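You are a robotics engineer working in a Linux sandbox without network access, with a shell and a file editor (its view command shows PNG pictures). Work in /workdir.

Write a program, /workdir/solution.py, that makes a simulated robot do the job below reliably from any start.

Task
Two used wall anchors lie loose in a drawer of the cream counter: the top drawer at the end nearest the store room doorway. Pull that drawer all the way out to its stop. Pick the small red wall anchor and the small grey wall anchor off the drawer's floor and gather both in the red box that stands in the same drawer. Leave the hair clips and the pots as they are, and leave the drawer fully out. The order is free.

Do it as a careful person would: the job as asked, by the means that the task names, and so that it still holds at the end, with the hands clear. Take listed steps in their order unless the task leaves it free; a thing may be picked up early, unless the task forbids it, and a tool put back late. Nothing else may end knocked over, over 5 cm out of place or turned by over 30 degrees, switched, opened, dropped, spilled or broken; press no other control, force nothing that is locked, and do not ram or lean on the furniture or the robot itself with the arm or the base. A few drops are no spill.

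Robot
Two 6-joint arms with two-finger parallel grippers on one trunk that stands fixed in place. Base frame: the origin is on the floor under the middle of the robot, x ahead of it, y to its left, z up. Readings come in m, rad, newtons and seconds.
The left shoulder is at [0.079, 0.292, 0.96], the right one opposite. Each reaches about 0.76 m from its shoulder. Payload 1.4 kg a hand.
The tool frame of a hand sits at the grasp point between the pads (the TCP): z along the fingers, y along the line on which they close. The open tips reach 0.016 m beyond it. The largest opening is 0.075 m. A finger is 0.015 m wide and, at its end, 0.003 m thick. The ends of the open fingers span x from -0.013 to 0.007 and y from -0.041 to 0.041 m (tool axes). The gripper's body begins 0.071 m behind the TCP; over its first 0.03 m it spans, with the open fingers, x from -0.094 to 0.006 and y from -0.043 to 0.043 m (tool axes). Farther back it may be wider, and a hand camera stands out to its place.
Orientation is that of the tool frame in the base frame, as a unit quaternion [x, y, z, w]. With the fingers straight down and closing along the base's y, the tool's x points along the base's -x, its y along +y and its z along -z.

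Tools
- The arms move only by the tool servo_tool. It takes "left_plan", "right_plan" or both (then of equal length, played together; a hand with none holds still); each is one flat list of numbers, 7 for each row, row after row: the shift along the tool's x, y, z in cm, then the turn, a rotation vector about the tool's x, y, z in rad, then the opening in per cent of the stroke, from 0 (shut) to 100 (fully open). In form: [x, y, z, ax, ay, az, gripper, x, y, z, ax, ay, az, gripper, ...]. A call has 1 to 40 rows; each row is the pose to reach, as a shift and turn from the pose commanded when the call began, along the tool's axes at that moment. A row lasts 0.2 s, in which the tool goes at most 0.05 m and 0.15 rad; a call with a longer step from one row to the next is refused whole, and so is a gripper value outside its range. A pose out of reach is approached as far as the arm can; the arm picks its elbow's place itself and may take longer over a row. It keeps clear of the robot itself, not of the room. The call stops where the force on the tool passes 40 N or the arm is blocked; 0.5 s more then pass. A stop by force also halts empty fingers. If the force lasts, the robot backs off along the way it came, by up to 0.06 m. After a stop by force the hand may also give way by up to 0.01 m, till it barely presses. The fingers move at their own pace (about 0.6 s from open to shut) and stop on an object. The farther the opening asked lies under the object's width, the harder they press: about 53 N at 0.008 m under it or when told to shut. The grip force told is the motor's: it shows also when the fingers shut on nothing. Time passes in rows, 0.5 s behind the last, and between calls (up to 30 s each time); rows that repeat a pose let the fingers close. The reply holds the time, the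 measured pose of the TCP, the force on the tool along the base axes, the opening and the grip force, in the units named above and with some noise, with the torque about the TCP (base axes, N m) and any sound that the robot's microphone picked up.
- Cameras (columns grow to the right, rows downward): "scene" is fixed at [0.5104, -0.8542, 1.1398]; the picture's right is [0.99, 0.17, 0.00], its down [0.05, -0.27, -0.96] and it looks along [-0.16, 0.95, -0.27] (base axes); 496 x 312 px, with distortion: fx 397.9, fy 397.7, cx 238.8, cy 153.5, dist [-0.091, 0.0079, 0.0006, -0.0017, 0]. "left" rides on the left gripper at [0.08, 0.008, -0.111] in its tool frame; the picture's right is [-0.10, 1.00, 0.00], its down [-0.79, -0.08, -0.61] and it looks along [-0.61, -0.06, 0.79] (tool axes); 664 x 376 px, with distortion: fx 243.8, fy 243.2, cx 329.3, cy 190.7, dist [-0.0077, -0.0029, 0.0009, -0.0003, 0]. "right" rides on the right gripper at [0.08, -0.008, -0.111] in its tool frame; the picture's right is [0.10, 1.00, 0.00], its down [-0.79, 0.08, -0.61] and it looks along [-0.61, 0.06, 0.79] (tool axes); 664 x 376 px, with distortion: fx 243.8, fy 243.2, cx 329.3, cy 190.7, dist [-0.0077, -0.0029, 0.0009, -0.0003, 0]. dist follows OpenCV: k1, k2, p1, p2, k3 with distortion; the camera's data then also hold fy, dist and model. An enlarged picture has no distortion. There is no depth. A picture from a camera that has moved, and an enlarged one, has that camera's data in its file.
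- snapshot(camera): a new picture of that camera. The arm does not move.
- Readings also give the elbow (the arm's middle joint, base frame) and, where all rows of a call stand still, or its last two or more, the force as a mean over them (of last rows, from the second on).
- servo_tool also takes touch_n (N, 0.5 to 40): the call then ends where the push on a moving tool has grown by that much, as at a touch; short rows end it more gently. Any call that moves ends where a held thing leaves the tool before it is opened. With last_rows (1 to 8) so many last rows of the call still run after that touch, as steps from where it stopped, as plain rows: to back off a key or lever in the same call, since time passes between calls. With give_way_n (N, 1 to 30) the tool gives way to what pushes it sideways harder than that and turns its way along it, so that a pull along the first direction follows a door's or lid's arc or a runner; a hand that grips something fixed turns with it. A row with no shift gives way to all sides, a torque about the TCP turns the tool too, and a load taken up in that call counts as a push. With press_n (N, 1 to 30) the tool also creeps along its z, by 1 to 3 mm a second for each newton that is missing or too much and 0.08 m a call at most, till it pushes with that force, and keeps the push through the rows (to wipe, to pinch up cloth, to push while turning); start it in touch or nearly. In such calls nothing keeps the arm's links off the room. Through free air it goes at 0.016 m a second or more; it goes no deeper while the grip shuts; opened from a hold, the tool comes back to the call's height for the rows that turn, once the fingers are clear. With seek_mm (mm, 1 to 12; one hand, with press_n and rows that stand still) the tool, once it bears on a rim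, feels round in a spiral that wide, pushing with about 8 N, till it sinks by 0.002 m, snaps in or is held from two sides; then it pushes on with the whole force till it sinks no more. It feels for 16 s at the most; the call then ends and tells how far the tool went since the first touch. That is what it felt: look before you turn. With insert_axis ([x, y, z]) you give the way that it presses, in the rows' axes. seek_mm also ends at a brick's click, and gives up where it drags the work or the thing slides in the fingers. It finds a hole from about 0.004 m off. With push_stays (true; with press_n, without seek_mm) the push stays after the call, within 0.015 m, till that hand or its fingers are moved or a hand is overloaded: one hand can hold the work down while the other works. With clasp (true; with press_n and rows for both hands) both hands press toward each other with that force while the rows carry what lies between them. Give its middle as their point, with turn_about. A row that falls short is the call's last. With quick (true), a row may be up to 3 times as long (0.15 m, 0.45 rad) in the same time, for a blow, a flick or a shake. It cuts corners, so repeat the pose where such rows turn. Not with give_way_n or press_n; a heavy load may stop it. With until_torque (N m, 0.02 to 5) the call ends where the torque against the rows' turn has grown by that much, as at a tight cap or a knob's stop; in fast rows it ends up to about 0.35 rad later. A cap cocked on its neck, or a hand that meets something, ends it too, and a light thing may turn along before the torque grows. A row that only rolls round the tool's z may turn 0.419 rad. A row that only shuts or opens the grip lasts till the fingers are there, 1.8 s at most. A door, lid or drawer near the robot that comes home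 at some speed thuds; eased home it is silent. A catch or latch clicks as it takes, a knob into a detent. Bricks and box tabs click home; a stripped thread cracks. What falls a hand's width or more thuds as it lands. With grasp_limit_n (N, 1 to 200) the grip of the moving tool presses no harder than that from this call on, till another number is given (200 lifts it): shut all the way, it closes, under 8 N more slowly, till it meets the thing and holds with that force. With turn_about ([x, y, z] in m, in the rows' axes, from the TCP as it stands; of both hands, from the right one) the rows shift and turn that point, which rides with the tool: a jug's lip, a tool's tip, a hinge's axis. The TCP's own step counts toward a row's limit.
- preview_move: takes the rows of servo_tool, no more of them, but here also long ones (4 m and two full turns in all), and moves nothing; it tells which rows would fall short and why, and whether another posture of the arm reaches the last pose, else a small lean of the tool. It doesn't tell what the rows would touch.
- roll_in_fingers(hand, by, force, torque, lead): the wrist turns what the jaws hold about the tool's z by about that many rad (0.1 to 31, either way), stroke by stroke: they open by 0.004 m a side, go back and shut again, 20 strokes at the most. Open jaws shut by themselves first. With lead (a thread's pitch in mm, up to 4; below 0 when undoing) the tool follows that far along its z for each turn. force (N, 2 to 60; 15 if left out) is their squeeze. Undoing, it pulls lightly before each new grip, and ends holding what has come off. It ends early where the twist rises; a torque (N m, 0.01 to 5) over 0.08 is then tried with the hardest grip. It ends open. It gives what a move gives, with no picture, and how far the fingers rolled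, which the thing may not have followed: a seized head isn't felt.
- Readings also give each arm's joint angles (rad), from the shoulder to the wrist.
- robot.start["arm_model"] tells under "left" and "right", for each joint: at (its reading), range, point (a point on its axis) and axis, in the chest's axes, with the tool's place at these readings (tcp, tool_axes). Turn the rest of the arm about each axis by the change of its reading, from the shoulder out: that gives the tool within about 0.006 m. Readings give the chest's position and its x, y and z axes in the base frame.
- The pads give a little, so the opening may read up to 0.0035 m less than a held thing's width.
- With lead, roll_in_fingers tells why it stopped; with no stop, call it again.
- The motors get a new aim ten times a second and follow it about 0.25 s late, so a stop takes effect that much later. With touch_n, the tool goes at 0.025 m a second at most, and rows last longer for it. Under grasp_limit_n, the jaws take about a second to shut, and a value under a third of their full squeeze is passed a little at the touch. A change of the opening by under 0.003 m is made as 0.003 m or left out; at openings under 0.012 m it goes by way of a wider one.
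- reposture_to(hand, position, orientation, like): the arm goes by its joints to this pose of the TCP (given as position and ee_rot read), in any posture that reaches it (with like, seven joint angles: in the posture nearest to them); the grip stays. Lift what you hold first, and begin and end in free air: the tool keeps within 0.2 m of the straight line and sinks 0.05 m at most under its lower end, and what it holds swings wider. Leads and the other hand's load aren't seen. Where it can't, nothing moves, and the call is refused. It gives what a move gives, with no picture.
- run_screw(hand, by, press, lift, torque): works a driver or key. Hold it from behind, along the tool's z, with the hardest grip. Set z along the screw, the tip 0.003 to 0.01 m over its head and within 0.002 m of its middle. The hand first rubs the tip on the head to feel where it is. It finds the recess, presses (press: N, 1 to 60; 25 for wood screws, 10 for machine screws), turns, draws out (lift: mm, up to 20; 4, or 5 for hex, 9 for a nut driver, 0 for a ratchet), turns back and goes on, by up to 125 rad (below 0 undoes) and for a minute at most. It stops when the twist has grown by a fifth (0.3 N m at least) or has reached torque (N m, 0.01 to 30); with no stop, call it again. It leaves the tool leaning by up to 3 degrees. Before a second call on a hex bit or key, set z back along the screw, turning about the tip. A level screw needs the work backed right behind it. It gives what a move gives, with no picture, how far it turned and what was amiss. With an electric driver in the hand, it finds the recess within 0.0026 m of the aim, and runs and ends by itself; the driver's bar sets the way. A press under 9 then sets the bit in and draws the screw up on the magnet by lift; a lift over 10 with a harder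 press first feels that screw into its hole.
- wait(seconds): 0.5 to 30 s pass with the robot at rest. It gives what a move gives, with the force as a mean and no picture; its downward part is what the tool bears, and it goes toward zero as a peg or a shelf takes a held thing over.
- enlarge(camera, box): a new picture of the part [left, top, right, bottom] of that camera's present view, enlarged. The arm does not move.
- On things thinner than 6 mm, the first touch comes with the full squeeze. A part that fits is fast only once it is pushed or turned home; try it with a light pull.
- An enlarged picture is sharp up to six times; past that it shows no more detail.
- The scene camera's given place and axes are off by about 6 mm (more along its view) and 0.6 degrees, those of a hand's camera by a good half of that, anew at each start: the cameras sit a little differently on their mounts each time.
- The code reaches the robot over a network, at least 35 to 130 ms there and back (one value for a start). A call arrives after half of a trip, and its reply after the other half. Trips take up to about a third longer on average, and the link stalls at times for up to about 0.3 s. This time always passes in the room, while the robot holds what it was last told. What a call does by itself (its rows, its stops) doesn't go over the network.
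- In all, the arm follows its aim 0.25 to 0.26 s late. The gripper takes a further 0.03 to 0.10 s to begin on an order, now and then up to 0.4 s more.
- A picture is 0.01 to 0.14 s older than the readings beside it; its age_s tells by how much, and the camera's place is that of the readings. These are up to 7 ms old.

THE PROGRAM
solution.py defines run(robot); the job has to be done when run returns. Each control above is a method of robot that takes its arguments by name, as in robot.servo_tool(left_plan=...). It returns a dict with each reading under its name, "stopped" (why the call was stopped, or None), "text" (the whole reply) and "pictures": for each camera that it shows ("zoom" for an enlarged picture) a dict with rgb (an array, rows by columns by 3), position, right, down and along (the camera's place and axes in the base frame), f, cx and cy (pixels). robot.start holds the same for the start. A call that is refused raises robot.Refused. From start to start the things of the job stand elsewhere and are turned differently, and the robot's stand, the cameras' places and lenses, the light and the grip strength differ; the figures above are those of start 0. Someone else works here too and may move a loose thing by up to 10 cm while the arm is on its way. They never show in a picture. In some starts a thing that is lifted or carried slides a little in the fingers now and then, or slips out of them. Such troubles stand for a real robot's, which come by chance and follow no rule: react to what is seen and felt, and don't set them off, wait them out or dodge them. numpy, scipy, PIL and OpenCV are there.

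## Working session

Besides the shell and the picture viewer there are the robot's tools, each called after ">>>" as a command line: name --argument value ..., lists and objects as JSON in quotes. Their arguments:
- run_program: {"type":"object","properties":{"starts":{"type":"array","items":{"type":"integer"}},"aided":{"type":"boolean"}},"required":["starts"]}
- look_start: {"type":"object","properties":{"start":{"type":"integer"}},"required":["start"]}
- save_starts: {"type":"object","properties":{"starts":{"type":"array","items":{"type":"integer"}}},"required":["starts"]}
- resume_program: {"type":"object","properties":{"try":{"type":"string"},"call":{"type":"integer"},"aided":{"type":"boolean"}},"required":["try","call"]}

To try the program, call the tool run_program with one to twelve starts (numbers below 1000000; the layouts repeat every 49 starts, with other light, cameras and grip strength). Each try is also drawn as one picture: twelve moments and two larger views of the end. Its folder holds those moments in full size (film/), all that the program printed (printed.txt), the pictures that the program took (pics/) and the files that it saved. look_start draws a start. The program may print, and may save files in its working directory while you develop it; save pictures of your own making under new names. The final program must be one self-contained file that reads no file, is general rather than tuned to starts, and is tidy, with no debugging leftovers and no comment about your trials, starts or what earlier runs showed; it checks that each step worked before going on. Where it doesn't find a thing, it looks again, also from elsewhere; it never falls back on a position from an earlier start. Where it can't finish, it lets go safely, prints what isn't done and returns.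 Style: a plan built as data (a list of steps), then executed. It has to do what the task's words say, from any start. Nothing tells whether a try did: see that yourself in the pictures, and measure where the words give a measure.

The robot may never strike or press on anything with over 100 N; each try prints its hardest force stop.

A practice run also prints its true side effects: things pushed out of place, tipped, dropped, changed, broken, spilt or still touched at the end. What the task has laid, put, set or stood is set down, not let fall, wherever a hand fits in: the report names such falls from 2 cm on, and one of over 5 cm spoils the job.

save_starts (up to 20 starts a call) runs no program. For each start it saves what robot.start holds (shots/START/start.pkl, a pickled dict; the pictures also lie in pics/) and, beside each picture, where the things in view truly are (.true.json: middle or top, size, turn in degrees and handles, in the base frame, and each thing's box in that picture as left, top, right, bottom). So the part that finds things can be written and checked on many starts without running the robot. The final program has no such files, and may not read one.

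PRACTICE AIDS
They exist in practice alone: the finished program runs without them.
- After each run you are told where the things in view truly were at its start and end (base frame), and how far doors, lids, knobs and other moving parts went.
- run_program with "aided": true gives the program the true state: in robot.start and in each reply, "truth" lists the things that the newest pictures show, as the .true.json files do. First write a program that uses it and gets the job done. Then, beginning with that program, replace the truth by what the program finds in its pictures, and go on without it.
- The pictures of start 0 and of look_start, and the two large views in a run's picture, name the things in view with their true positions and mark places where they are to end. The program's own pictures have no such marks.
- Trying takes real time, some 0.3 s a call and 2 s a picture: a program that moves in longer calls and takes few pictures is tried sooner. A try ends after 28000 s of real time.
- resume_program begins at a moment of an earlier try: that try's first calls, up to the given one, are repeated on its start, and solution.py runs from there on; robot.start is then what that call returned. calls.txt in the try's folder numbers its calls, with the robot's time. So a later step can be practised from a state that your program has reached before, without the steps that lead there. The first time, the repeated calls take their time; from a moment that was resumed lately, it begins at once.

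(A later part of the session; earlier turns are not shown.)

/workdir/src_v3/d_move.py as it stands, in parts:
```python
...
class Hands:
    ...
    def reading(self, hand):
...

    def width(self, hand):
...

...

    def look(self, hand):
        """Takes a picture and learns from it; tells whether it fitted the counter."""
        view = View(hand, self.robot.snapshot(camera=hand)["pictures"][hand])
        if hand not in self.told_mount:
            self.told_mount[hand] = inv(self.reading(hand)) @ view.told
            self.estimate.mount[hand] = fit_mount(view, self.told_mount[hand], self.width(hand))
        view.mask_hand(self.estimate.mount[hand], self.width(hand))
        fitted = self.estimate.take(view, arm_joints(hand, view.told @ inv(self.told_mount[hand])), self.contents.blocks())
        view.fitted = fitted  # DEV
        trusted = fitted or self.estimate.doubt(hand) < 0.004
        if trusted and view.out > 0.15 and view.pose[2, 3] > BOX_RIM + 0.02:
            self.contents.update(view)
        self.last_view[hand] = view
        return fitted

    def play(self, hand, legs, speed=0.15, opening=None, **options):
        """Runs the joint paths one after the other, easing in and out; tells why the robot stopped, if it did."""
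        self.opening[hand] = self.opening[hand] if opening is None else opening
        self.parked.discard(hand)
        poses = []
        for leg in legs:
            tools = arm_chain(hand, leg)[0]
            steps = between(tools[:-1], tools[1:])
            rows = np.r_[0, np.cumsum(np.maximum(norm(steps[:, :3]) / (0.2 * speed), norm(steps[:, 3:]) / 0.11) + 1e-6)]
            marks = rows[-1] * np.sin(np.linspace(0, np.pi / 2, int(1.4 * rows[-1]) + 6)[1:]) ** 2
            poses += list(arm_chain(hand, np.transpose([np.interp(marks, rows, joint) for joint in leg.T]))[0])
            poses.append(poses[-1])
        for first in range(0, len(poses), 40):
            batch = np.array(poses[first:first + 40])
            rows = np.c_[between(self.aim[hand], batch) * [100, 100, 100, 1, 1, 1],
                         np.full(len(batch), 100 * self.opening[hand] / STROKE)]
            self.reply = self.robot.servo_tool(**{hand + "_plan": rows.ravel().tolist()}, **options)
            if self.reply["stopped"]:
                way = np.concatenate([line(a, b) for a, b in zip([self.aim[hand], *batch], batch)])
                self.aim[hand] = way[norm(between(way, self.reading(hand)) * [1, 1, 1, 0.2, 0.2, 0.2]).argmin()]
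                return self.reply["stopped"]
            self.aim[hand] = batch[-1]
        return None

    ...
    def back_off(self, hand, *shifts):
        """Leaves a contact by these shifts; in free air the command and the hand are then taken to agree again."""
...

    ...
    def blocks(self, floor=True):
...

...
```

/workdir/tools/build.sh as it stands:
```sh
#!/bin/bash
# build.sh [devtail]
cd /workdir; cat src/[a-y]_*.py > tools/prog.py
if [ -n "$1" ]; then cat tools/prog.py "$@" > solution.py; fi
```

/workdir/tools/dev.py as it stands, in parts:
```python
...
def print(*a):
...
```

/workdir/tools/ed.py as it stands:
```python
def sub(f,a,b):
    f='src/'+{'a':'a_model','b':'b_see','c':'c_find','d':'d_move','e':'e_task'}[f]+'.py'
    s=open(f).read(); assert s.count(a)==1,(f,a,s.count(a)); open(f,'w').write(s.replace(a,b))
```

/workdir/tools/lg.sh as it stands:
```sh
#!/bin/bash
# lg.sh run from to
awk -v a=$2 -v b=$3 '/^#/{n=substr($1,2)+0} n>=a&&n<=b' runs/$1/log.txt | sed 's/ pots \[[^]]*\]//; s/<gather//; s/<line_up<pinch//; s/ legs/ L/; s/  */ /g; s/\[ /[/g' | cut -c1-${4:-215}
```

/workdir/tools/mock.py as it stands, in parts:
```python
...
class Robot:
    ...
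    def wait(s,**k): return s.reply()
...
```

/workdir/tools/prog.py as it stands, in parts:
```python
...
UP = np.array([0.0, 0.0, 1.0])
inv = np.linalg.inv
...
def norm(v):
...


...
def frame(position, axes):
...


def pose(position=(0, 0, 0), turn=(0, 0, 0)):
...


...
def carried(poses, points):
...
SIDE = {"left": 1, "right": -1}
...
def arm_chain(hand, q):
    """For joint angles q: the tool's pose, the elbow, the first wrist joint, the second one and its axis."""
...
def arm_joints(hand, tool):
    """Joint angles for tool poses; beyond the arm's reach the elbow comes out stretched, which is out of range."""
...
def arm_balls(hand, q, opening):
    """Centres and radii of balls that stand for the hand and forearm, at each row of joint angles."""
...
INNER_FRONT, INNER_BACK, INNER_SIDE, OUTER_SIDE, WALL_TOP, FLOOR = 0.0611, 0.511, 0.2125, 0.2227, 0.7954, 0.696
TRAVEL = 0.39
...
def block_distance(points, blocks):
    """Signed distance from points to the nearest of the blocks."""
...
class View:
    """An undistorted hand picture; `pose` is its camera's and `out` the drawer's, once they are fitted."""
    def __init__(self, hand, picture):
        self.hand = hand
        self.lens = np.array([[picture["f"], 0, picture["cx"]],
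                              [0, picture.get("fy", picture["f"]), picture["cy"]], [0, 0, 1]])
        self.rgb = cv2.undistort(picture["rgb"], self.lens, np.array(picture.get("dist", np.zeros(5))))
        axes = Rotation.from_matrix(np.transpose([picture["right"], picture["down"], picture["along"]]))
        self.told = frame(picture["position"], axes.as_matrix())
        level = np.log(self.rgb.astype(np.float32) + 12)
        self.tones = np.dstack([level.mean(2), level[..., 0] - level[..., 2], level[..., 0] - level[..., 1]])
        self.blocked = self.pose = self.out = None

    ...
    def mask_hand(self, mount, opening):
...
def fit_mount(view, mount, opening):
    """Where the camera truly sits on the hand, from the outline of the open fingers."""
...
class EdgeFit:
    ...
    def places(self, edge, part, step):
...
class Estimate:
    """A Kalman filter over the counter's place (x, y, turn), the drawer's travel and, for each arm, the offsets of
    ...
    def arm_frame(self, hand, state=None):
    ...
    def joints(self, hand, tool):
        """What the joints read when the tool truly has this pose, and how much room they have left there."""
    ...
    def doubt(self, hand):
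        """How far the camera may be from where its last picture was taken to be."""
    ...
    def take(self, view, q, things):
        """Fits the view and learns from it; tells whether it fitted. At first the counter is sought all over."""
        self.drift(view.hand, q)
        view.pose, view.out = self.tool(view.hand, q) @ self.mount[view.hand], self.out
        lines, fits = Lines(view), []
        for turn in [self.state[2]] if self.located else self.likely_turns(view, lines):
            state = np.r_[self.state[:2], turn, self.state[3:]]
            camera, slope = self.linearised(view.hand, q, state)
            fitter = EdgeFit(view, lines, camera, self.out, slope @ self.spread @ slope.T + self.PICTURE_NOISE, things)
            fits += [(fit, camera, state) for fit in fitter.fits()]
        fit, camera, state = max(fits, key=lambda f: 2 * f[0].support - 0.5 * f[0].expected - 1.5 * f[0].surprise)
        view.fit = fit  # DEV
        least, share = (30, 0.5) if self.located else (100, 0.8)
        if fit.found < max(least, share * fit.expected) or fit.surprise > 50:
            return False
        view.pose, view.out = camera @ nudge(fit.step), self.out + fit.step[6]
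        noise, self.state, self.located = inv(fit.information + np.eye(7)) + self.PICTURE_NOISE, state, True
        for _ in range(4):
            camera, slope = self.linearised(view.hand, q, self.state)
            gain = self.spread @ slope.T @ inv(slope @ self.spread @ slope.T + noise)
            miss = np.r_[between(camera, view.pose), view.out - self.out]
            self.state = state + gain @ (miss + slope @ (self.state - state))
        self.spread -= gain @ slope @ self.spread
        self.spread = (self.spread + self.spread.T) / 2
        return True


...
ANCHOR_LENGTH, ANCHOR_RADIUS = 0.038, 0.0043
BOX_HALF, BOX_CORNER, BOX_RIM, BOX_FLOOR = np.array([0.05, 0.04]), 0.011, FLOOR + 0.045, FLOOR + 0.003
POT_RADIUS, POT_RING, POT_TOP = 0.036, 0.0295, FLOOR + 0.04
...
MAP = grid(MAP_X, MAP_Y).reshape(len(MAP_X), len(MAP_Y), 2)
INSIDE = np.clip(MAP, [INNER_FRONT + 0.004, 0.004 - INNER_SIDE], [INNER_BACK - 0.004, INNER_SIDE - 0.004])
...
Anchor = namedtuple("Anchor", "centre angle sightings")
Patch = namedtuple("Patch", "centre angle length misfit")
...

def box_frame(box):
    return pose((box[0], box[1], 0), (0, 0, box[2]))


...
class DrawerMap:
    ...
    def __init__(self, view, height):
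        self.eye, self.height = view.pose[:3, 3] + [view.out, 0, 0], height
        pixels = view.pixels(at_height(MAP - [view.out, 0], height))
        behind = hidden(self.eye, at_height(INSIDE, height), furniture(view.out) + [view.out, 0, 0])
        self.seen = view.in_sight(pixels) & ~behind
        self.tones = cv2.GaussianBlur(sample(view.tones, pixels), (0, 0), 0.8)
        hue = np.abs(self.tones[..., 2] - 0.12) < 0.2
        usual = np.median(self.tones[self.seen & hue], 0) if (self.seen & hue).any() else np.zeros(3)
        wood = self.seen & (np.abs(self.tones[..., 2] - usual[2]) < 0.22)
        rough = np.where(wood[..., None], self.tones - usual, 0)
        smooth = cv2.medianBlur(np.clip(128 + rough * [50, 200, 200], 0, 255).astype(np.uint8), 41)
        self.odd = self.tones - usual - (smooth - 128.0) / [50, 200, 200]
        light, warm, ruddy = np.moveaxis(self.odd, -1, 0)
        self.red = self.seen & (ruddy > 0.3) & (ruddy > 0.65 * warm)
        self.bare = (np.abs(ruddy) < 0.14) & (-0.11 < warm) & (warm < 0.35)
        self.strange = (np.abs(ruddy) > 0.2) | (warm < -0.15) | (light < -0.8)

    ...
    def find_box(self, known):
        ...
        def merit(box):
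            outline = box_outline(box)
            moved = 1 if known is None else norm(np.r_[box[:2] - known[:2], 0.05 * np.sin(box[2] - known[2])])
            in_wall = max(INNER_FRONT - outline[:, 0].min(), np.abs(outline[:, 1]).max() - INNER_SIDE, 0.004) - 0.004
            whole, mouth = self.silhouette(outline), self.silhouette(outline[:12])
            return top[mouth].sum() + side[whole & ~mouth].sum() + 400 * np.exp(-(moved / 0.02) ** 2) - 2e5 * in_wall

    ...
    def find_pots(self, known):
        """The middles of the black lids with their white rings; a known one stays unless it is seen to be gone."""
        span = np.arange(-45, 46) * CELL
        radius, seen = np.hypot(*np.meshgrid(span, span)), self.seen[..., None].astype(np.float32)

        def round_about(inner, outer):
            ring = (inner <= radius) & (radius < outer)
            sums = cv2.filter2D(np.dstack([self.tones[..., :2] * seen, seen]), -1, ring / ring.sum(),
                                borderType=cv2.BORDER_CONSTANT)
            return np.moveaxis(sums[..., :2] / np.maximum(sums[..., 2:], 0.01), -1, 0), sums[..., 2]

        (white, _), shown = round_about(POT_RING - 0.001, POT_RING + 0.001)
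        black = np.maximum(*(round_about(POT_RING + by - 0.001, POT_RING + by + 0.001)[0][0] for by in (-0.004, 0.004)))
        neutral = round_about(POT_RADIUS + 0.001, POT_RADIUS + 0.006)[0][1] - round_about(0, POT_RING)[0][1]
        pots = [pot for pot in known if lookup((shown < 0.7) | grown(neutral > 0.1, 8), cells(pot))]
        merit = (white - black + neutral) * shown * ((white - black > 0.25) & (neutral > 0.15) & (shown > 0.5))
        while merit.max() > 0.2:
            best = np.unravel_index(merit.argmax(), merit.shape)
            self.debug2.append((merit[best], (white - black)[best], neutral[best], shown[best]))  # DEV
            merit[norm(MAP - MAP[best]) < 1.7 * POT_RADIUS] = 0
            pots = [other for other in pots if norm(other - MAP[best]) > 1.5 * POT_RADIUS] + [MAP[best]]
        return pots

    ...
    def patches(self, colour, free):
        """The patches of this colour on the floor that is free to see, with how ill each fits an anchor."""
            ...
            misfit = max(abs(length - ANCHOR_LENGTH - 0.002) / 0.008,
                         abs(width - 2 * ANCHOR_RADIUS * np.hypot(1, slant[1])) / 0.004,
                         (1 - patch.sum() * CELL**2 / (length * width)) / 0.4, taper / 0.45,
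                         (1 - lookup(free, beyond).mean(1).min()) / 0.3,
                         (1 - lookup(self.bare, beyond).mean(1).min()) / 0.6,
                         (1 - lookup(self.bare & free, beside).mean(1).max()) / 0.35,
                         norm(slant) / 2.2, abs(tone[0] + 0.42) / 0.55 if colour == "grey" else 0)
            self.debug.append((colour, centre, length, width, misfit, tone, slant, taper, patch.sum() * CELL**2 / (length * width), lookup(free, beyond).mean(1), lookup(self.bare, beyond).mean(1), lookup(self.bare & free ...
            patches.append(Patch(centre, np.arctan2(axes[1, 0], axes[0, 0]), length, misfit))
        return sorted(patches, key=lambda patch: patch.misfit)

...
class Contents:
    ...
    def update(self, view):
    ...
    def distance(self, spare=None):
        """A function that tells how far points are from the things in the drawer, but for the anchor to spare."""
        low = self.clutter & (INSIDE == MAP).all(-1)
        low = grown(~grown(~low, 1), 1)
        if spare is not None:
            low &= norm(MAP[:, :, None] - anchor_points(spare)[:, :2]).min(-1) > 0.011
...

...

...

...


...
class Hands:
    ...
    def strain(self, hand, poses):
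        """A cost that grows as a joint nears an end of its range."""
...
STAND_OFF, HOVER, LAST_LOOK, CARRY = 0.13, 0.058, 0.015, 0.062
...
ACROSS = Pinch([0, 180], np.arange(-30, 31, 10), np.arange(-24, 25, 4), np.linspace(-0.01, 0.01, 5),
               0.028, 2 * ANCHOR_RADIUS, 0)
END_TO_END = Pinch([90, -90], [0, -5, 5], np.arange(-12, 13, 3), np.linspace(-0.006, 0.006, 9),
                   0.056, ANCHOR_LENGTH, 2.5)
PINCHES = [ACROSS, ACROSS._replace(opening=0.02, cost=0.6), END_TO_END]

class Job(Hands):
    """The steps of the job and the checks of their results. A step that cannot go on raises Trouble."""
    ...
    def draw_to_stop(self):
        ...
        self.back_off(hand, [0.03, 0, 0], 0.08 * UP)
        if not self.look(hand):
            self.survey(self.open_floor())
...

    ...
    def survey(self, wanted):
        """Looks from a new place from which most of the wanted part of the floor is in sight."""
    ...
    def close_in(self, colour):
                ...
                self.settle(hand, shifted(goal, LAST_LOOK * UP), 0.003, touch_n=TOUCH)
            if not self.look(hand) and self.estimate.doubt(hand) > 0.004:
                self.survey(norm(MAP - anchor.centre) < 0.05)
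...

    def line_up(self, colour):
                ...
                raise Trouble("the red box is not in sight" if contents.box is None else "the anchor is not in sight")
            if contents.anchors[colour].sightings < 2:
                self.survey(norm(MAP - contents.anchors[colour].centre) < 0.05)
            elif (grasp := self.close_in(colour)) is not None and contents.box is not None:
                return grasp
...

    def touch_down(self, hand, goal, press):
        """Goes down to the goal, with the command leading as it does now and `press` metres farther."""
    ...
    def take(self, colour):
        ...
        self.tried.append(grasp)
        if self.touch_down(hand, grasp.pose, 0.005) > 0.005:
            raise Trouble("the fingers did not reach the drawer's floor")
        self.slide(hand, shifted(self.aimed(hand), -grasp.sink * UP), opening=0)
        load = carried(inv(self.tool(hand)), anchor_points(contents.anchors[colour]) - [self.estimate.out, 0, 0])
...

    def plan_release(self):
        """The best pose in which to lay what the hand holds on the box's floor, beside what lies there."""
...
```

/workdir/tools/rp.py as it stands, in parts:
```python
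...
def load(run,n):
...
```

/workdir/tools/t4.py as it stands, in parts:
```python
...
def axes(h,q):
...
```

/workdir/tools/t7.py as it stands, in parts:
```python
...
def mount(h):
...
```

```bash
cd /workdir && python3 - <<'E'
import sys;sys.path.insert(0,'tools')
from ed import sub
# pots
sub('c','''        neutral = round_about(POT_RADIUS + 0.001, POT_RADIUS + 0.006)[0][1] - round_about(0, POT_RING)[0][1]
''','''        neutral = self.wood[1] - round_about(0, POT_RING)[0][1]
''')
sub('c','''        merit = (white - black + neutral) * shown * ((white - black > 0.25) & (neutral > 0.15) & (shown > 0.5))
''','''        likely = (white - black > 0.25) & (neutral > 0.15) & (shown > 0.5) & (wall_gap(MAP) > POT_RADIUS - 0.008)
        merit = (white - black + neutral) * shown * likely
''')
sub('c','''        usual = np.median(self.tones[self.seen & hue], 0) if (self.seen & hue).any() else np.zeros(3)
        wood = self.seen & (np.abs(self.tones[..., 2] - usual[2]) < 0.22)
        rough = np.where(wood[..., None], self.tones - usual, 0)
''','''        self.wood = np.median(self.tones[self.seen & hue], 0) if (self.seen & hue).any() else np.zeros(3)
        woody = self.seen & (np.abs(self.tones[..., 2] - self.wood[2]) < 0.22)
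        rough = np.where(woody[..., None], self.tones - self.wood, 0)
''')
sub('c','self.odd = self.tones - usual - (smooth','self.odd = self.tones - self.wood - (smooth')
sub('c','''def box_frame(box):''','''def wall_gap(places):
    """How far inside the drawer's walls places are."""
    x, y = places[..., 0], places[..., 1]
    return np.min([x - INNER_FRONT, INNER_BACK - x, INNER_SIDE - np.abs(y)], 0)


def box_frame(box):''')
sub('c','''            in_wall = max(INNER_FRONT - outline[:, 0].min(), np.abs(outline[:, 1]).max() - INNER_SIDE, 0.004) - 0.004
''','''            in_wall = max(-0.004 - wall_gap(outline).min(), 0)
''')
sub('c','''        low = self.clutter & (INSIDE == MAP).all(-1)
''','''        low = self.clutter & (wall_gap(MAP) > 0.004)
''')
# anchors
sub('c','''        self.eye, self.height = view.pose[:3, 3] + [view.out, 0, 0], height
''','''        self.eye, self.height, self.out = view.pose[:3, 3] + [view.out, 0, 0], height, view.out
''')
sub('c','''            patches.append(Patch(centre, np.arctan2(axes[1, 0], axes[0, 0]), length, misfit))
''','''            if wall_gap(centre) > -0.002 and centre[0] < self.out + 0.08:
                patches.append(Patch(centre, np.arctan2(axes[1, 0], axes[0, 0]), length, misfit))
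''')
sub('e','''            if contents.anchors[colour].sightings < 2:
                self.survey(norm(MAP - contents.anchors[colour].centre) < 0.05)
''','''            if (anchor := contents.anchors[colour]).sightings < 2:
                self.survey(norm(MAP - anchor.centre) < 0.05)
                if contents.anchors[colour] is anchor:
                    contents.anchors[colour] = None
''')
sub('e','''        if self.touch_down(hand, grasp.pose, 0.005) > 0.005:
            raise''','''        if self.touch_down(hand, grasp.pose, 0.005) > 0.005:
            self.back_off(hand, HOVER * UP)
            raise''')
sub('e','''                   0.056, ANCHOR_LENGTH, 2.5)
PINCHES = [ACROSS, ACROSS._replace(opening=0.02, cost=0.6), END_TO_END]''','''                   0.064, ANCHOR_LENGTH, 2.2)
PINCHES = [ACROSS, ACROSS._replace(opening=0.02, cost=0.6), END_TO_END, END_TO_END._replace(opening=0.055, cost=2.8)]''')
# looks
sub('b','(30, 0.5) if self.located','(30, 0.6) if self.located')
sub('b','''        view.fit = fit  # DEV
''','''        view.fit, view.edges = fit, fit.expected
''')
sub('b','view.fit, view.edges = fit, fit.expected','view.fit = fit')
sub('b','self.blocked = self.pose = self.out = None','self.blocked = self.pose = self.out = self.fit = None')
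s=open('src/d_move.py').read()
a=s.index('    def look(self, hand):'); b=s.index('    def play(self')
s=s[:a]+'''    def picture(self, hand):
        """Takes a picture and fits it to the counter; tells whether its pose can be trusted."""
        view = self.last_view[hand] = View(hand, self.robot.snapshot(camera=hand)["pictures"][hand])
        if hand not in self.told_mount:
            self.told_mount[hand] = inv(self.reading(hand)) @ view.told
            self.estimate.mount[hand] = fit_mount(view, self.told_mount[hand], self.width(hand))
        view.mask_hand(self.estimate.mount[hand], self.width(hand))
        q = arm_joints(hand, view.told @ inv(self.told_mount[hand]))
        if self.estimate.take(view, q, self.contents.blocks()):
            return True
        return view.fit.expected < 50 and self.estimate.doubt(hand) < 0.005

    def look(self, hand):
        """Learns from a picture, or from a second one if the arm may still have swayed; tells whether it could."""
        if not self.picture(hand):
            self.reply = self.robot.wait(seconds=1.5)
            if not self.picture(hand):
                return False
        view = self.last_view[hand]
        if view.out > 0.15 and view.pose[2, 3] > BOX_RIM + 0.02:
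            self.contents.update(view)
        return True

'''+s[b:]
open('src/d_move.py','w').write(s)
sub('e','if not self.look(hand) and self.estimate.doubt(hand) > 0.004:','if not self.look(hand):')
E
cat tools/mock.py | head -80
```

```text
"""kinematic mock with true perception: tests the logic and the planners"""
import sys;sys.path.insert(0,'tools')
import prog
from prog import *
import pickle,time,traceback
np.set_printoptions(precision=1,suppress=True,linewidth=220)
ST=pickle.load(open('shots/0/start.pkl','rb'))
class Robot:
    class Refused(Exception): pass
    def __init__(s,seed,wild=False,slip=0):
        r=s.r=np.random.default_rng(seed);s.slip=slip
        s.stand=np.array([r.choice([.545,.595,.645]),r.choice([0,.05,.1]),0]);s.C=inv(pose((*s.stand[:2],0),(0,0,s.stand[2])))
        s.cmd={h:frame(ST[h+'_position'],Rotation.from_quat(ST[h+'_ee_rot']).as_matrix()) for h in SIDE};s.read=dict(s.cmd)
        s.w={h:STROKE for h in SIDE};s.out=0;s.held={};s.n=0;s.worst=1
        s.pots=[np.array([.405,-.01]),np.array([.405,-.11])]
        s.box=np.array([r.uniform(.126,.165),r.uniform(-.145,-.11),r.uniform(0,np.pi)])
        y0=r.uniform(-.01,.05);s.clips=grid(np.arange(.09,.275,.03),[y0,y0+.076])
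        s.clutter=((np.abs(MAP[:,:,None]-s.clips)<[.007,.029]).all(-1)).any(-1)
        s.anch={}
        for c in COLOURS:
            while True:
                a=Anchor(r.uniform([.08,-.21],[.37,.21]) if wild else r.uniform([.23,-.2],[.36,0]),r.uniform(0,np.pi),2);P=anchor_points(a)
                C=Contents();C.box,C.pots,C.clutter=s.box,s.pots,s.clutter
                if C.distance()(P).min()>0.006 and np.abs(P[:,1]).max()<INNER_SIDE-0.005 and P[:,0].min()>INNER_FRONT+.005 and norm(a.centre-s.box[:2])>.05 and all(norm(P[:,None]-anchor_points(o)).min()>0.012 for o in s.anch.values()): break
            s.anch[c]=a
    def reply(s,stop=None):
        o={'stopped':stop}
        for h in SIDE: o.update({h+'_position':s.read[h][:3,3],h+'_ee_rot':Rotation.from_matrix(s.read[h][:3,:3]).as_quat(),h+'_grip_width':s.w[h]})
        return o
    def wait(s,**k): return s.reply()
    def servo_tool(s,**k):
        s.n+=1;h='left' if 'left_plan' in k else 'right';rows=np.reshape(k[h+'_plan'],(-1,7));base=s.cmd[h];prev=np.zeros(6)
        assert len(rows)<=40 and 0<=rows[:,6].min() and rows[:,6].max()<=100
        for row in rows:
            st=row[:6]/[100,100,100,1,1,1];d=between(nudge(prev),nudge(st));prev=st
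            assert norm(d[:3])<=0.05 and norm(d[3:])<=0.15,d
            s.cmd[h]=base@nudge(st);T=s.C@s.cmd[h];op=row[6]/100*STROKE
            assert joint_room(arm_joints(h,s.cmd[h]))>-0.01 or T[0,3]<-0.3,('out of reach',T[:3,3])
            p=T[:3,3]+[s.out,0,0]
            if op>0: 
                if s.held.get(h) in COLOURS: s.drop(h,T)
                s.held.pop(h,None);s.w[h]=op
            elif h not in s.held:
                if s.w[h]>0.015:
                    if norm(p-[0,0,HANDLE_Z])<0.01: s.held[h]='handle';s.w[h]=.0098
                    for c,a in s.anch.items():
                        if norm(carried(T,np.array([[0,0,.012]]))[0]+[s.out,0,0]-at_height(a.centre,LYING))<0.02:
                            s.held[h]=c;s.loc=carried(inv(T),anchor_points(a)-[s.out,0,0]);s.w[h]=.0074 if s.w[h]<.04 else .037
                    if s.held.get(h) in COLOURS: del s.anch[s.held[h]]
                if h not in s.held: s.w[h]=0
            if s.held.get(h)=='handle': s.out=-T[0,3]
            elif T[2,3]<0.83 and T[2,3]>0.81 and -0.1<p[0]<PANEL_BACK+FINGER_FRONT and s.w[h]==0:
                s.out=min(TRAVEL,PANEL_BACK+FINGER_FRONT-T[0,3]);T[0,3]=PANEL_BACK+FINGER_FRONT-s.out
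            s.read[h]=inv(s.C)@T
            if s.held.get(h) in COLOURS and s.r.random()<s.slip:
                s.drop(h,T);s.held.pop(h);s.w[h]=0;print('  slip');return s.reply('held thing left')
        return s.reply()
    def drop(s,h,T):
        P=carried(T,s.loc)+[s.out,0,0];d=P[-1]-P[0];s.anch[s.held[h]]=Anchor(P.mean(0)[:2],np.arctan2(d[1],d[0]),2)
    def inbox(s,a): return (np.abs(carried(inv(box_frame(s.box)),at_height(a.centre,0)[None])[0,:2])<BOX_HALF).all()
def look(j,hand):
    R=j.robot;e=j.estimate;e.located=True;e.state[:3]=R.stand;e.set_out(R.out,.001)
    v=View(hand,ST['pictures'][hand]);e.mount[hand]=inv(frame(ST[hand+'_position'],Rotation.from_quat(ST[hand+'_ee_rot']).as_matrix()))@v.told
    v.pose=j.tool(hand)@e.mount[hand];j.last_view[hand]=v;c=j.contents
    if R.out>0.3:
        c.box,c.pots=R.box,R.pots;c.clutter=R.clutter.copy();c.anchors=dict.fromkeys(COLOURS);c.unseen[:]=False
        for k,a in R.anch.items():
            if not R.inbox(a): c.anchors[k]=a;c.clutter|=norm(MAP[:,:,None]-anchor_points(a)[:,:2]).min(-1)<.005
    return True
Hands.look=look
og=Job.plan_grasp
def pg(j,a):
    t=time.time();g=og(j,a);a=j.contents.anchors[a];print('  grasp',a.centre*1000,'%.0f'%np.degrees(a.angle),g.hand,j.note[:3],j.note[3]*1000,g.pinch.opening,'cost %.2f %.1fs'%(g.cost,time.time()-t));return g
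Job.plan_grasp=pg
if __name__=='__main__':
    for seed in range(int(sys.argv[1]),int(sys.argv[2])):
        R=Robot(seed,'wild' in sys.argv,0.02 if 'slip' in sys.argv else 0);t=time.time();A=dict(R.anch)
        try: run(R)
        except Exception: traceback.print_exc()
        ok=all(R.inbox(a) for a in R.anch.values()) and len(R.anch)==2 and R.out==TRAVEL
```

```bash
cd /workdir && tools/build.sh tools/dev.py && cat > tools/t25.py <<'E'
"""first fits on the saved starts"""
from t11 import *
import json
def one(s):
    st=pickle.load(open(f'shots/{s}/start.pkl','rb'));E=Estimate();o=[]
    for h in SIDE:
        v=View(h,st['pictures'][h]);Rd=frame(st[h+'_position'],Rotation.from_quat(st[h+'_ee_rot']).as_matrix());m=inv(Rd)@v.told
        E.mount[h]=fit_mount(v,m,st[h+'_grip_width']);v.mask_hand(E.mount[h],st[h+'_grip_width'])
        ok=E.take(v,arm_joints(h,Rd),np.zeros((0,2,3)));o.append((ok,int(v.fit.found),v.fit.expected,round(float(v.fit.surprise))))
    H=None
    for f in glob.glob(f'shots/{s}/pics/*.true.json'):
        J=json.load(open(f));J=J if isinstance(J,list) else J.get('things',J)
        for t in J:
            if 'far right top drawer' in t['name']: H=np.array(t['handles'][0])
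    return s,o,(E.state[:2]-H[:2])*1000 if H is not None else None,np.degrees(E.state[2])
if __name__=='__main__':
    from multiprocessing import Pool
    cv2.setNumThreads(1)
    for r in Pool(2).imap(one,[int(a) for a in sys.argv[1:]]):
        if not(r[1][0][0] and r[1][1][0]) or r[2] is None or norm(r[2])>25 or min(a[1]/a[2] for a in r[1])<.85: print(*r)
    print('done')
E
export OMP_NUM_THREADS=1; time python3 tools/t25.py $(seq 0 49) 53 69
```

```text
0 [(True, 162, 172, 0), (True, 139, 164, 1)] [-0.1 -1.1] 0.7607112584950071
4 [(False, 28, 34, 0), (True, 163, 166, 2)] [  9.4 -16.8] 41.321023015280424
9 [(True, 149, 150, 0), (True, 136, 165, 0)] [ 0.2 -3.9] -0.24704260194207028
12 [(True, 127, 131, 0), (True, 107, 130, 1)] [ 3.9 -0.4] -0.09100233588434223
14 [(True, 135, 138, 0), (True, 116, 142, 1)] [ -3.4 -11. ] -0.6304958336788976
20 [(True, 169, 179, 1), (True, 80, 122, 1)] [  3.6 -18.4] -46.7330615422024
53 [(False, 26, 32, 0), (True, 149, 156, 2)] [ 10.5 -18.6] 41.231289550438696
69 [(True, 179, 184, 1), (False, 59, 126, 2)] [12.   1.5] -44.29240658306517
done
real	3m35.107s
user	6m30.395s
sys	0m17.462s
```

>>> run_program --starts '[7,15]' --aided true

```text
start 7: the program ran to its end; ended at 533 s after 148 calls; force stops 0; side effects: none; picture: runs/013_start7/film.png
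truly, at the start (base frame, m): grooming counter far right top drawer middle [0.809, 0.05, 0.729], slid to 0.0 (shut 0.0, open 0.39); hair brush middle [0.71, 0.262, 0.895], turned -88.0 degrees
truly, at the end (base frame, m): grooming counter far right top drawer middle [0.419, 0.05, 0.729], slid to 0.3899 (shut 0.0, open 0.39); wall anchor middle [0.317, -0.07, 0.703], turned 121.0 degrees; spent battery box middle [0.328, -0.078, 0.719], turned 105.0 degrees; wall anchor middle [0.342, -0.09, 0.703], turned -99.0 degrees
truly, parts that move: grooming counter far right top drawer slides from 0 (shut) to 390 (open) mm: 0 at the start, 0 to 390 on the way, 389.9 at the end; grooming counter far right second drawer slides from 0 (shut) to 390 (open) mm: 0 at the start, 0 to 0 on the way, 0 at the end; pink toothbrush button slides from 0 (shut) to 3 (open) mm: -0 at the start, -0 to -0 on the way, -0 at the end
TROUBLE put the grey anchor in the box - there is no room to reach into the box
TROUBLE put the grey anchor in the box - there is no room to reach into the box
TROUBLE put the grey anchor in the box - there is no room to reach into the box
TROUBLE put the grey anchor in the box - there is no room to reach into the box

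start 15: the program ran to its end; ended at 239 s after 76 calls; force stops 0; side effects: none; picture: runs/013_start15/film.png
truly, at the start (base frame, m): grooming counter far right top drawer middle [0.859, 0.0, 0.729], slid to 0.0 (shut 0.0, open 0.39)
truly, at the end (base frame, m): grooming counter far right top drawer middle [0.471, 0.0, 0.729], slid to 0.388 (shut 0.0, open 0.39); wall anchor middle [0.401, -0.135, 0.703], turned -70.0 degrees; spent battery box middle [0.393, -0.126, 0.719], turned -160.0 degrees; wall anchor middle [0.42, -0.129, 0.703], turned -72.0 degrees
truly, parts that move: grooming counter far right top drawer slides from 0 (shut) to 390 (open) mm: 0 at the start, 0 to 390 on the way, 388 at the end; grooming counter far right second drawer slides from 0 (shut) to 390 (open) mm: 0 at the start, 0 to 0 on the way, 0 at the end; pink toothbrush button slides from 0 (shut) to 3 (open) mm: -0 at the start, -0 to -0 on the way, -0 at the end; blue toothbrush button slides from 0 (shut) to 3 (open) mm: -0 at the start, -0 to -0 on the way, -0 at the end
```

```bash
cd /workdir && tools/lg.sh 013_start7 48 100 200 | grep -v "settle<\|travel<" | head -40; echo; tools/lg.sh 013_start15 18 100 200 | grep -v "settle<" | cut -c1-190
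```

```text
#48 LOOK l True 101/118 chi1 step [-0.3 -0.3 0.4] [-0.1 -0.1 -0. ] out 388.7 box(121 -130 y104) grey(268 -199 y3 n5) TRUE out 390.0 w(112 -120 703 y121) s(123 -128 719 y105) w(267 -197 700 y5) 3.4s
 GRASP right yaw,lean,roll [-95. -5. 0.] off 3.000000000000001 open 0.064 cost 3.59 z 712.3 5.1s
#51 LOOK r True 187/212 chi3 step [5. -2.1 2.5] [-0.1 -0.3 -0. ] out 388.8 box(120 -131 y106) grey(268 -199 y3 n5) TRUE out 390.0 w(112 -120 703 y121) s(123 -128 719 y105) w(267 -197 700 y5) 3.7s
#53 LOOK r True 131/140 chi4 step [-0. -2.3 -1.1] [0. -0. 0.4] out 388.8 box(121 -132 y105) grey(268 -199 y3 n5) TRUE out 390.0 w(112 -120 703 y121) s(123 -128 719 y105) w(267 -197 700 y5) 3.8s
#58 LOOK r True 94/98 chi1 step [-0.7 0.1 -0.3] [-0. -0. 0.2] out 388.9 box(122 -132 y105) grey(268 -199 y3 n5) TRUE out 390.0 w(112 -120 703 y121) s(123 -128 719 y105) w(267 -197 700 y5) 3.7s
#59 t196 r touch_down<take L1 at [265.1 -195.9 710.9] lag [-0.4 -0.7 7.8] 0.2d F [-6. -2.9 3.7] w 63.9 
#60 t198 r take L1 at [268.6 -195.3 710.8] lag [3.1 -0. 7.6] 0.5d F [3. 1.6 2.1] w 37.1 
TROUBLE put the grey anchor in the box - there is no room to reach into the box
#61 t204 r touch_down<lower<recover L1 at [268.3 -194.8 710.9] lag [3.8 -0.3 7.3] 0.7d F [4.5 1.9 1.6] w 37.1 
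#62 t206 r grip<let_go<recover L1 at [269.1 -194.6 711. ] lag [4.6 -0.1 7.4] 0.8d F [-2.6 -2. 1.8] w 46.9 
#63 t209 r back_off<let_go<recover L1 at [265.9 -197. 781.3] lag [-3.2 -2.4 -7.7] 1.1d F [0.4 -0.4 0. ] w 46.9 
#65 LOOK r True 252/280 chi7 step [-4.5 0.2 2.7] [0.1 0.4 -0.6] out 389.3 box(122 -131 y105) grey(275 -197 y2 n1) TRUE out 390.0 w(112 -120 703 y121) s(123 -128 719 y105) w(274 -198 700 y3) 4.1s
#67 LOOK r True 201/234 chi2 step [-0.6 -1. -2.9] [-0.1 0.2 0.1] out 389.3 box(123 -128 y104) grey(273 -198 y3 n2) TRUE out 390.0 w(112 -120 703 y121) s(123 -128 719 y105) w(274 -198 700 y3) 3.8s
 GRASP right yaw,lean,roll [-90. -5. 0.] off 3.000000000000001 open 0.064 cost 3.78 z 712.3 4.9s
#70 LOOK r True 184/212 chi2 step [2.4 0.3 -0.7] [-0. -0.5 0.3] out 389.3 box(120 -130 y105) grey(273 -198 y3 n2) TRUE out 390.0 w(112 -120 703 y121) s(123 -128 719 y105) w(274 -198 700 y3) 3.5s
#72 LOOK r True 144/150 chi0 step [0.2 -0.3 -0.1] [0.1 0.1 0.1] out 389.3 box(120 -129 y105) grey(273 -198 y3 n2) TRUE out 390.0 w(112 -120 703 y121) s(123 -128 719 y105) w(274 -198 700 y3) 3.7s
#76 LOOK r True 95/105 chi1 step [-0.2 0.2 0.1] [-0. 0. 0.1] out 389.3 box(121 -131 y105) grey(273 -198 y3 n2) TRUE out 390.0 w(112 -120 703 y121) s(123 -128 719 y105) w(274 -198 700 y3) 3.7s
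#77 t270 r touch_down<take L1 at [273.3 -193.5 711.3] lag [4.4 0.6 10.2] 0.6d F [-3.6 -2.5 4.5] w 64.3 
#78 t273 r take L1 at [273.6 -193.4 711.3] lag [4.7 0.7 10.2] 0.7d F [2.6 0.7 3.2] w 36.7 
TROUBLE put the grey anchor in the box - there is no room to reach into the box
#79 t279 r touch_down<lower<recover L1 at [273.6 -193.6 711.3] lag [5.3 0.6 10.2] 0.7d F [2.7 1.3 3. ] w 36.7 
#80 t281 r grip<let_go<recover L1 at [276. -193.3 711.6] lag [7.7 0.9 10.5] 1.2d F [2. 0.3 2.3] w 46.6 
#81 t284 r back_off<let_go<recover L1 at [272.5 -196. 780.6] lag [-3.5 -2.7 -8.4] 1.2d F [4.1 1.2 -2.4] w 46.6 
#84 LOOK l True 254/266 chi4 step [1. -0.2 -2.9] [-0.2 -0.3 -0.3] out 389.3 box(121 -128 y105) grey(277 -199 y3 n1) TRUE out 390.0 w(112 -120 703 y121) s(123 -128 719 y105) w(277 -197 700 y4) 3.0s
#86 LOOK l True 196/224 chi1 step [-0.7 -0. 0.5] [0.4 -0. -0. ] out 389.3 box(123 -126 y106) grey(276 -197 y2 n2) TRUE out 390.0 w(112 -120 703 y121) s(123 -128 719 y105) w(277 -197 700 y4) 2.5s
 GRASP right yaw,lean,roll [-90. -5. 0.] off 1.4999999999999996 open 0.064 cost 4.25 z 712.3 3.4s
#89 LOOK r True 188/219 chi5 step [0.9 2. 1. ] [-0.1 0. -0.4] out 389.3 box(121 -130 y106) grey(276 -197 y2 n2) TRUE out 390.0 w(112 -120 703 y121) s(123 -128 719 y105) w(277 -197 700 y4) 2.0s
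#91 LOOK r True 142/144 chi2 step [0.1 -1.6 -0.5] [0.1 -0. 0.3] out 389.4 box(121 -131 y105) grey(276 -197 y2 n2) TRUE out 390.0 w(112 -120 703 y121) s(123 -128 719 y105) w(277 -197 700 y4) 2.2s
#96 LOOK r True 94/106 chi1 step [-0.2 0.5 0.1] [-0. -0. 0.1] out 389.4 box(122 -131 y105) grey(276 -197 y2 n2) TRUE out 390.0 w(112 -120 703 y121) s(123 -128 719 y105) w(277 -197 700 y4) 2.6s
#97 t350 r touch_down<take L1 at [275.9 -194.3 711.3] lag [3.3 1.4 10.1] 0.7d F [-3. -2.1 3.5] w 63.9 
#98 t352 r take L1 at [277.2 -194.6 711.1] lag [4.6 1. 9.8] 0.8d F [0. -0.3 3.6] w 36.7 
TROUBLE put the grey anchor in the box - there is no room to reach into the box
#99 t356 r touch_down<lower<recover L1 at [277.1 -194.4 711.1] lag [5.7 1.1 9.6] 0.8d F [1.5 0.4 3. ] w 36.7 
#100 t358 r grip<let_go<recover L1 at [279.6 -193.9 711.7] lag [8.2 1.7 10.2] 1.5d F [4.4 1.3 3.3] w 46.6 

#19 t60 l travel<draw_to_stop L3 at [85. 60.7 903.2] lag [-1.6 0.7 3.2] 0.7d F [-4.8 2.7 -0.2] w 0.0 
#20 LOOK l True 311/335 chi2 step [-1.6 1.4 -0.1] [0.1 -0.1 0.3] out 303.9 box(134 -124 y22) red(276 -129 y113 n1) grey(328 -195 y106 n1) TRUE out 305.6 w(277 -128 700 y112) s(136 -126 719 y
#23 t73 l draw_to_stop L1 at [9.3 62.7 816.1] lag [16.8 2.7 -4.9] 2.7d F [6.5 -1.4 -1.3] w 0.0 
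#24 t75 l draw_to_stop L1 at [-6. 62.7 816.3] lag [16.5 2.7 -4.7] 2.6d F [7.7 -1.1 -2.8] w 0.0 
#25 t77 l draw_to_stop L1 at [-22.3 62.5 816.4] lag [15.2 2.5 -4.6] 2.6d F [6.5 -0.8 -1.4] w 0.0 
#26 t79 l draw_to_stop L1 at [-27.3 62. 816.7] lag [25.2 2. -4.3] 4.4d F [8.8 0.2 -2. ] w 0.0 
#27 t81 l draw_to_stop L1 at [-26.4 61.3 817.1] lag [41.1 1.3 -3.9] 7.7d F [11.4 1.1 -2.1] w 0.0 
#28 t86 l back_off<draw_to_stop L2 at [87.6 61.2 890.4] lag [-2.1 -0.1 -6.7] 1.1d F [-0.5 0.2 -1.9] w 0.0 
#29 LOOK l True 313/331 chi1 step [-1.4 0.3 -1.2] [0.1 -0. -0.1] out 389.4 box(133 -125 y20) red(277 -129 y113 n2) grey(329 -194 y106 n2) TRUE out 390.0 w(277 -128 700 y112) s(136 -126 719 y
 GRASP right yaw,lean,roll [0. 5. 0.] off 0.0 open 0.028 cost 0.43 z 712.5 1.4s
#30 t97 l travel<park<close_in<line_up<take L1 at [-41.4 422.6 1030.1] lag [1.9 1.8 0.1] 0.4d F [1.1 1.1 0.6] w 0.0 
#31 t105 r travel<close_in<line_up<take L1 at [277.7 -133.2 847.3] lag [0.7 -2.8 4.8] 0.8d F [-5.1 -3.1 1. ] w 28.1 
#32 LOOK r True 160/210 chi16 step [14.7 -0.8 7.4] [0.4 -0.3 -0. ] out 389.2 box(133 -129 y19) red(274 -128 y111 n3) grey(329 -194 y106 n2) TRUE out 390.0 w(277 -128 700 y112) s(136 -126 719
#33 t112 r travel<close_in<line_up<take L1 at [275.1 -130.5 777.8] lag [1.3 -1.3 7.3] 0.7d F [-3.1 -1.9 2. ] w 28.1 
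#34 LOOK r True 128/150 chi2 step [-0.2 -1.4 0.3] [0.1 -0.1 -0.1] out 389.2 box(139 -131 y19) red(276 -130 y111 n4) grey(329 -194 y106 n2) TRUE out 390.0 w(277 -128 700 y112) s(136 -126 719 
#39 LOOK r True 95/95 chi2 step [1. 0.3 0.8] [-0.2 0.3 0.2] out 389.2 box(139 -131 y21) red(273 -132 y112 n5) grey(329 -194 y106 n2) TRUE out 390.0 w(277 -128 700 y112) s(136 -126 719 y20) w
#40 t128 r touch_down<take L1 at [273.5 -131.9 708.9] lag [3. 0.7 8.6] 0.6d F [-2.6 -1.7 3.2] w 28.1 
#41 t130 r take L1 at [273.9 -131.7 709. ] lag [3.4 0.9 8.7] 0.7d F [-4.4 -1.4 1.9] w 7.4 
 RELEASE [12. -9.] [105. 10. 0.] z 718.0 1.3s
#42 t135 r carry_to_box L1 at [269.3 -134.5 768.9] lag [-4.1 -2. -11.6] 1.5d F [1.4 1.1 -2.3] w 7.4 
#43 t138 r travel<carry_to_box L1 at [153.4 -138.9 775.3] lag [-0.2 -2.6 -4.7] 0.8d F [1.8 -0.5 -1.7] w 7.4 
#44 LOOK r True 122/171 chi6 step [3.1 0.7 -3.1] [0.4 0.1 0. ] out 389.3 box(133 -129 y23) grey(329 -194 y106 n2) TRUE out 390.0 w(153 -139 766 y111) s(136 -126 719 y20) w(327 -190 700 y105)
#48 t150 r touch_down<lower L1 at [147.4 -134.6 716.9] lag [3.5 -0.1 5.6] 0.8d F [-0.5 -0.3 2.6] w 7.4 
#49 t152 r grip<let_go L1 at [147.1 -134.7 715.5] lag [3.1 -0.2 4.2] 0.8d F [0.8 0.2 1. ] w 17.4 
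#50 t155 r back_off<let_go L1 at [144.2 -136.5 781.6] lag [-2.8 -1.8 -7.4] 1.1d F [1.2 0.4 -2.3] w 17.4 
#51 LOOK r True 120/166 chi1 step [0.4 0.1 -1. ] [0.2 -0.1 -0. ] out 389.3 box(134 -130 y23) grey(329 -194 y106 n2) TRUE out 390.0 w(145 -134 703 y110) s(136 -126 719 y20) w(327 -190 700 y10
 GRASP right yaw,lean,roll [10. -20. -4.] off 4.999999999999999 open 0.028 cost 1.42 z 713.5 1.3s
#52 t163 r travel<close_in<line_up<take L1 at [324.6 -182. 813.7] lag [-0.1 3.9 -1. ] 0.4d F [4.5 3. 1.4] w 28.4 
#53 LOOK r True 202/219 chi15 step [-6. 6.2 -8.3] [-0. -2.2 -1.1] out 389.2 box(134 -128 y20) grey(325 -190 y105 n3) TRUE out 390.0 w(145 -134 703 y110) s(136 -126 719 y20) w(327 -190 700 y1
#54 t170 r travel<close_in<line_up<take L1 at [322. -178.8 777.1] lag [1.4 2.8 5.7] 0.9d F [-3.2 -1.2 1.3] w 28.4 
#55 LOOK r True 147/156 chi23 step [3.2 -2.4 7.7] [-0.4 1.5 0.6] out 388.8 box(135 -128 y21) grey(325 -188 y105 n4) TRUE out 390.0 w(145 -134 703 y110) s(136 -126 719 y20) w(327 -190 700 y10
 GRASP right yaw,lean,roll [10. -20. -4.] off 0.0 open 0.028 cost 0.97 z 713.5 1.4s
#57 LOOK r True 149/156 chi4 step [0.7 -0.1 3.4] [-0.1 0.6 0.1] out 388.7 box(135 -128 y22) grey(324 -189 y106 n5) TRUE out 390.0 w(145 -134 703 y110) s(136 -126 719 y20) w(327 -190 700 y105
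#61 LOOK r True 142/153 chi1 step [-0.2 0.9 -0.3] [0. 0. 0.1] out 388.7 box(135 -128 y22) grey(324 -189 y106 n5) TRUE out 390.0 w(145 -134 703 y110) s(136 -126 719 y20) w(327 -190 700 y105) 
#62 t193 r touch_down<take L1 at [322.2 -184.9 714.4] lag [2.7 3.7 12.8] 0.6d F [-6.1 -1.7 3.2] w 28.4 
#63 t195 r take L1 at [321. -187. 713.7] lag [1.5 1.5 12.8] 0.7d F [-6.4 -2.3 3.7] w 7.4 
 RELEASE [12. -9.] [105. 0. 0.] z 724.0 1.5s
#64 t200 r carry_to_box L1 at [318. -186.6 769.2] lag [-3.6 -1.5 -12.2] 1.2d F [2.9 1.6 -2.2] w 7.4 
#65 t204 r travel<carry_to_box L1 at [151. -136.1 781. ] lag [0.4 -2.6 -5. ] 1.0d F [5.9 3.8 -2.4] w 7.4 
#66 LOOK r True 120/158 chi4 step [1.7 -3.7 -0.9] [0.3 0. 0.5] out 388.9 box(134 -129 y21) TRUE out 388.0 w(145 -134 703 y110) s(136 -126 719 y20) w(153 -140 767 y112) 3.3s
#70 t215 r touch_down<lower L1 at [149.9 -134.8 723.4] lag [4.5 -0. 5.6] 0.6d F [0.3 -0.7 1.9] w 7.4 
#71 t217 r grip<let_go L1 at [149.7 -134.6 723.3] lag [4.3 0.2 5.4] 0.5d F [-0.2 -1.4 1.9] w 17.5 
#72 t220 r back_off<let_go L1 at [147.2 -137.3 782. ] lag [-2.6 -2.7 -7. ] 1.1d F [0.4 0.2 -1.5] w 17.5 
#73 LOOK r True 121/165 chi5 step [-0.7 2.3 -1. ] [0.4 -0.1 -0.4] out 388.9 box(135 -130 y23) TRUE out 388.0 w(144 -135 703 y110) s(136 -126 719 y20) w(163 -129 703 y108) 3.0s
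#74 t230 r travel<survey<look_over L1 at [168.5 -120.2 912.6] lag [-1.5 -0.2 -7.4] 1.4d F [-0.4 1.2 -1.1] w 0.0 
#75 LOOK r True 258/295 chi6 step [-1.3 1.5 2.1] [0.2 0.5 -0.2] out 389.8 box(135 -129 y21) TRUE out 388.0 w(144 -135 703 y110) s(136 -126 719 y20) w(163 -129 703 y108) 4.5s
#76 t239 r travel<park<withdraw L1 at [-75.6 -428.5 1031.1] lag [3.9 -0.7 1.1] 0.3d F [2.2 -0.6 1. ] w 0.0 
```

```bash
cd /workdir && cat > tools/t26.py <<'E'
from mock import *
R=Robot(0);R.stand=np.array([.595,.05,0]);R.C=inv(pose((*R.stand[:2],0)));R.out=TRAVEL;R.box=np.array([.122,-.131,np.radians(105)])
R.anch={'grey':Anchor(np.array([.268,-.199]),np.radians(3),3)}
j=Job(R);j.look('left');j.look('right');j.parked={'left'}
j.take('grey');print(j.load['right']*1000)
oc=j.cheapest
def ch(hand,ways,cost,gaps,*a):
    st=j.strain(hand,ways).max(1);ok=np.flatnonzero(np.isfinite(st));print(len(ways),len(ok))
    G=np.concatenate([np.array([gaps(j.estimate.joints(hand,ways[b,s])[0]) for s in range(4)]).T for b in np.array_split(ok,40)])
    for k in np.argsort(-G.min(1))[:5]:
        w=ways[ok[k],0];print(G[k]*1000,(w[:3,3]+[.39,0,0])*1000,np.degrees(Rotation.from_matrix(w[:3,:3]*[-1,1,-1]).as_euler('ZYX')))
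    q=j.estimate.joints(hand,ways[ok[G.min(1).argmax()],0])[0];c,r=arm_balls(hand,q,.047);T=arm_chain(hand,q)[0]
    P=carried(j.estimate.arm_frame(hand),c);g=j.contents.distance()(P+[.39,0,0])-r;g2=block_distance(P,j.blocks(floor=False))-r
    for k in np.argsort(g)[:4]: print('things',g[k]*1000,carried(inv(T),c)[k]*1000,(P[k]+[.39,0,0])*1000)
    for k in np.argsort(g2)[:4]: print('blocks',g2[k]*1000,carried(inv(T),c)[k]*1000,(P[k]+[.39,0,0])*1000)
    return oc(hand,ways,cost,gaps,*a)
j.cheapest=ch
print(j.plan_release())
E
python3 tools/t26.py
```

```text
  grasp [ 268. -199.] 3 right [85. -5.  0.] 3.000000000000001 0.064 cost 3.44 3.7s
[[  4.7  14.4   7.4]
 [  4.3   9.5   7.4]
 [  3.8   4.6   7.4]
 [  3.4  -0.3   7.3]
 [  3.   -5.1   7.3]
 [  2.6 -10.    7.2]
 [  2.1 -14.9   7.2]]
21000 13558
[-0.4  1.1  3.1 10.7] [ 121.6 -130.4  718.4] [105. -20.  -0.]
[-0.4  6.1  8.4 16.7] [ 127.8 -153.6  718.4] [105. -20.  -0.]
[-0.4  4.2  6.2 13.7] [ 124.7 -142.   718.4] [105. -20.  -0.]
[-0.6 -0.6 14.3 26. ] [ 110.6 -134.8  725. ] [30. 20. 20.]
[-0.7 -0.7 14.4 28.9] [ 110.1 -132.9  725. ] [  0.  20. -20.]
things 0.638532771757263 [  7.   35.1 -24. ] [  91.5 -153.8  738.6]
things 1.1614672282426983 [  7.  -35.1 -24. ] [ 159.3 -135.6  738.6]
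things 2.286167935365957 [  7.  -37.1 -29. ] [ 161.7 -136.7  743.3]
things 2.286167935365957 [  7.   37.1 -29. ] [  90.  -155.9  743.3]
blocks 3.123730421066284 [-76.9  44.3 -47. ] [ 64.2 -87.5 788.9]
blocks 4.186485290527344 [-94.   48.5 -67. ] [ 57.8 -79.8 813.5]
blocks 4.254639148712158 [-94.   50.5 -67. ] [ 55.9 -80.3 813.5]
blocks 6.0901641845703125 [-94.   47.5 -55. ] [ 57.7 -75.5 802.3]Traceback (most recent call last):
  File "/workdir/tools/t26.py", line 18, in <module>
    print(j.plan_release())
          ~~~~~~~~~~~~~~^^
  File "/workdir/tools/prog.py", line 1394, in plan_release
    raise Trouble("there is no room to reach into the box")
prog.Trouble: there is no room to reach into the box
```

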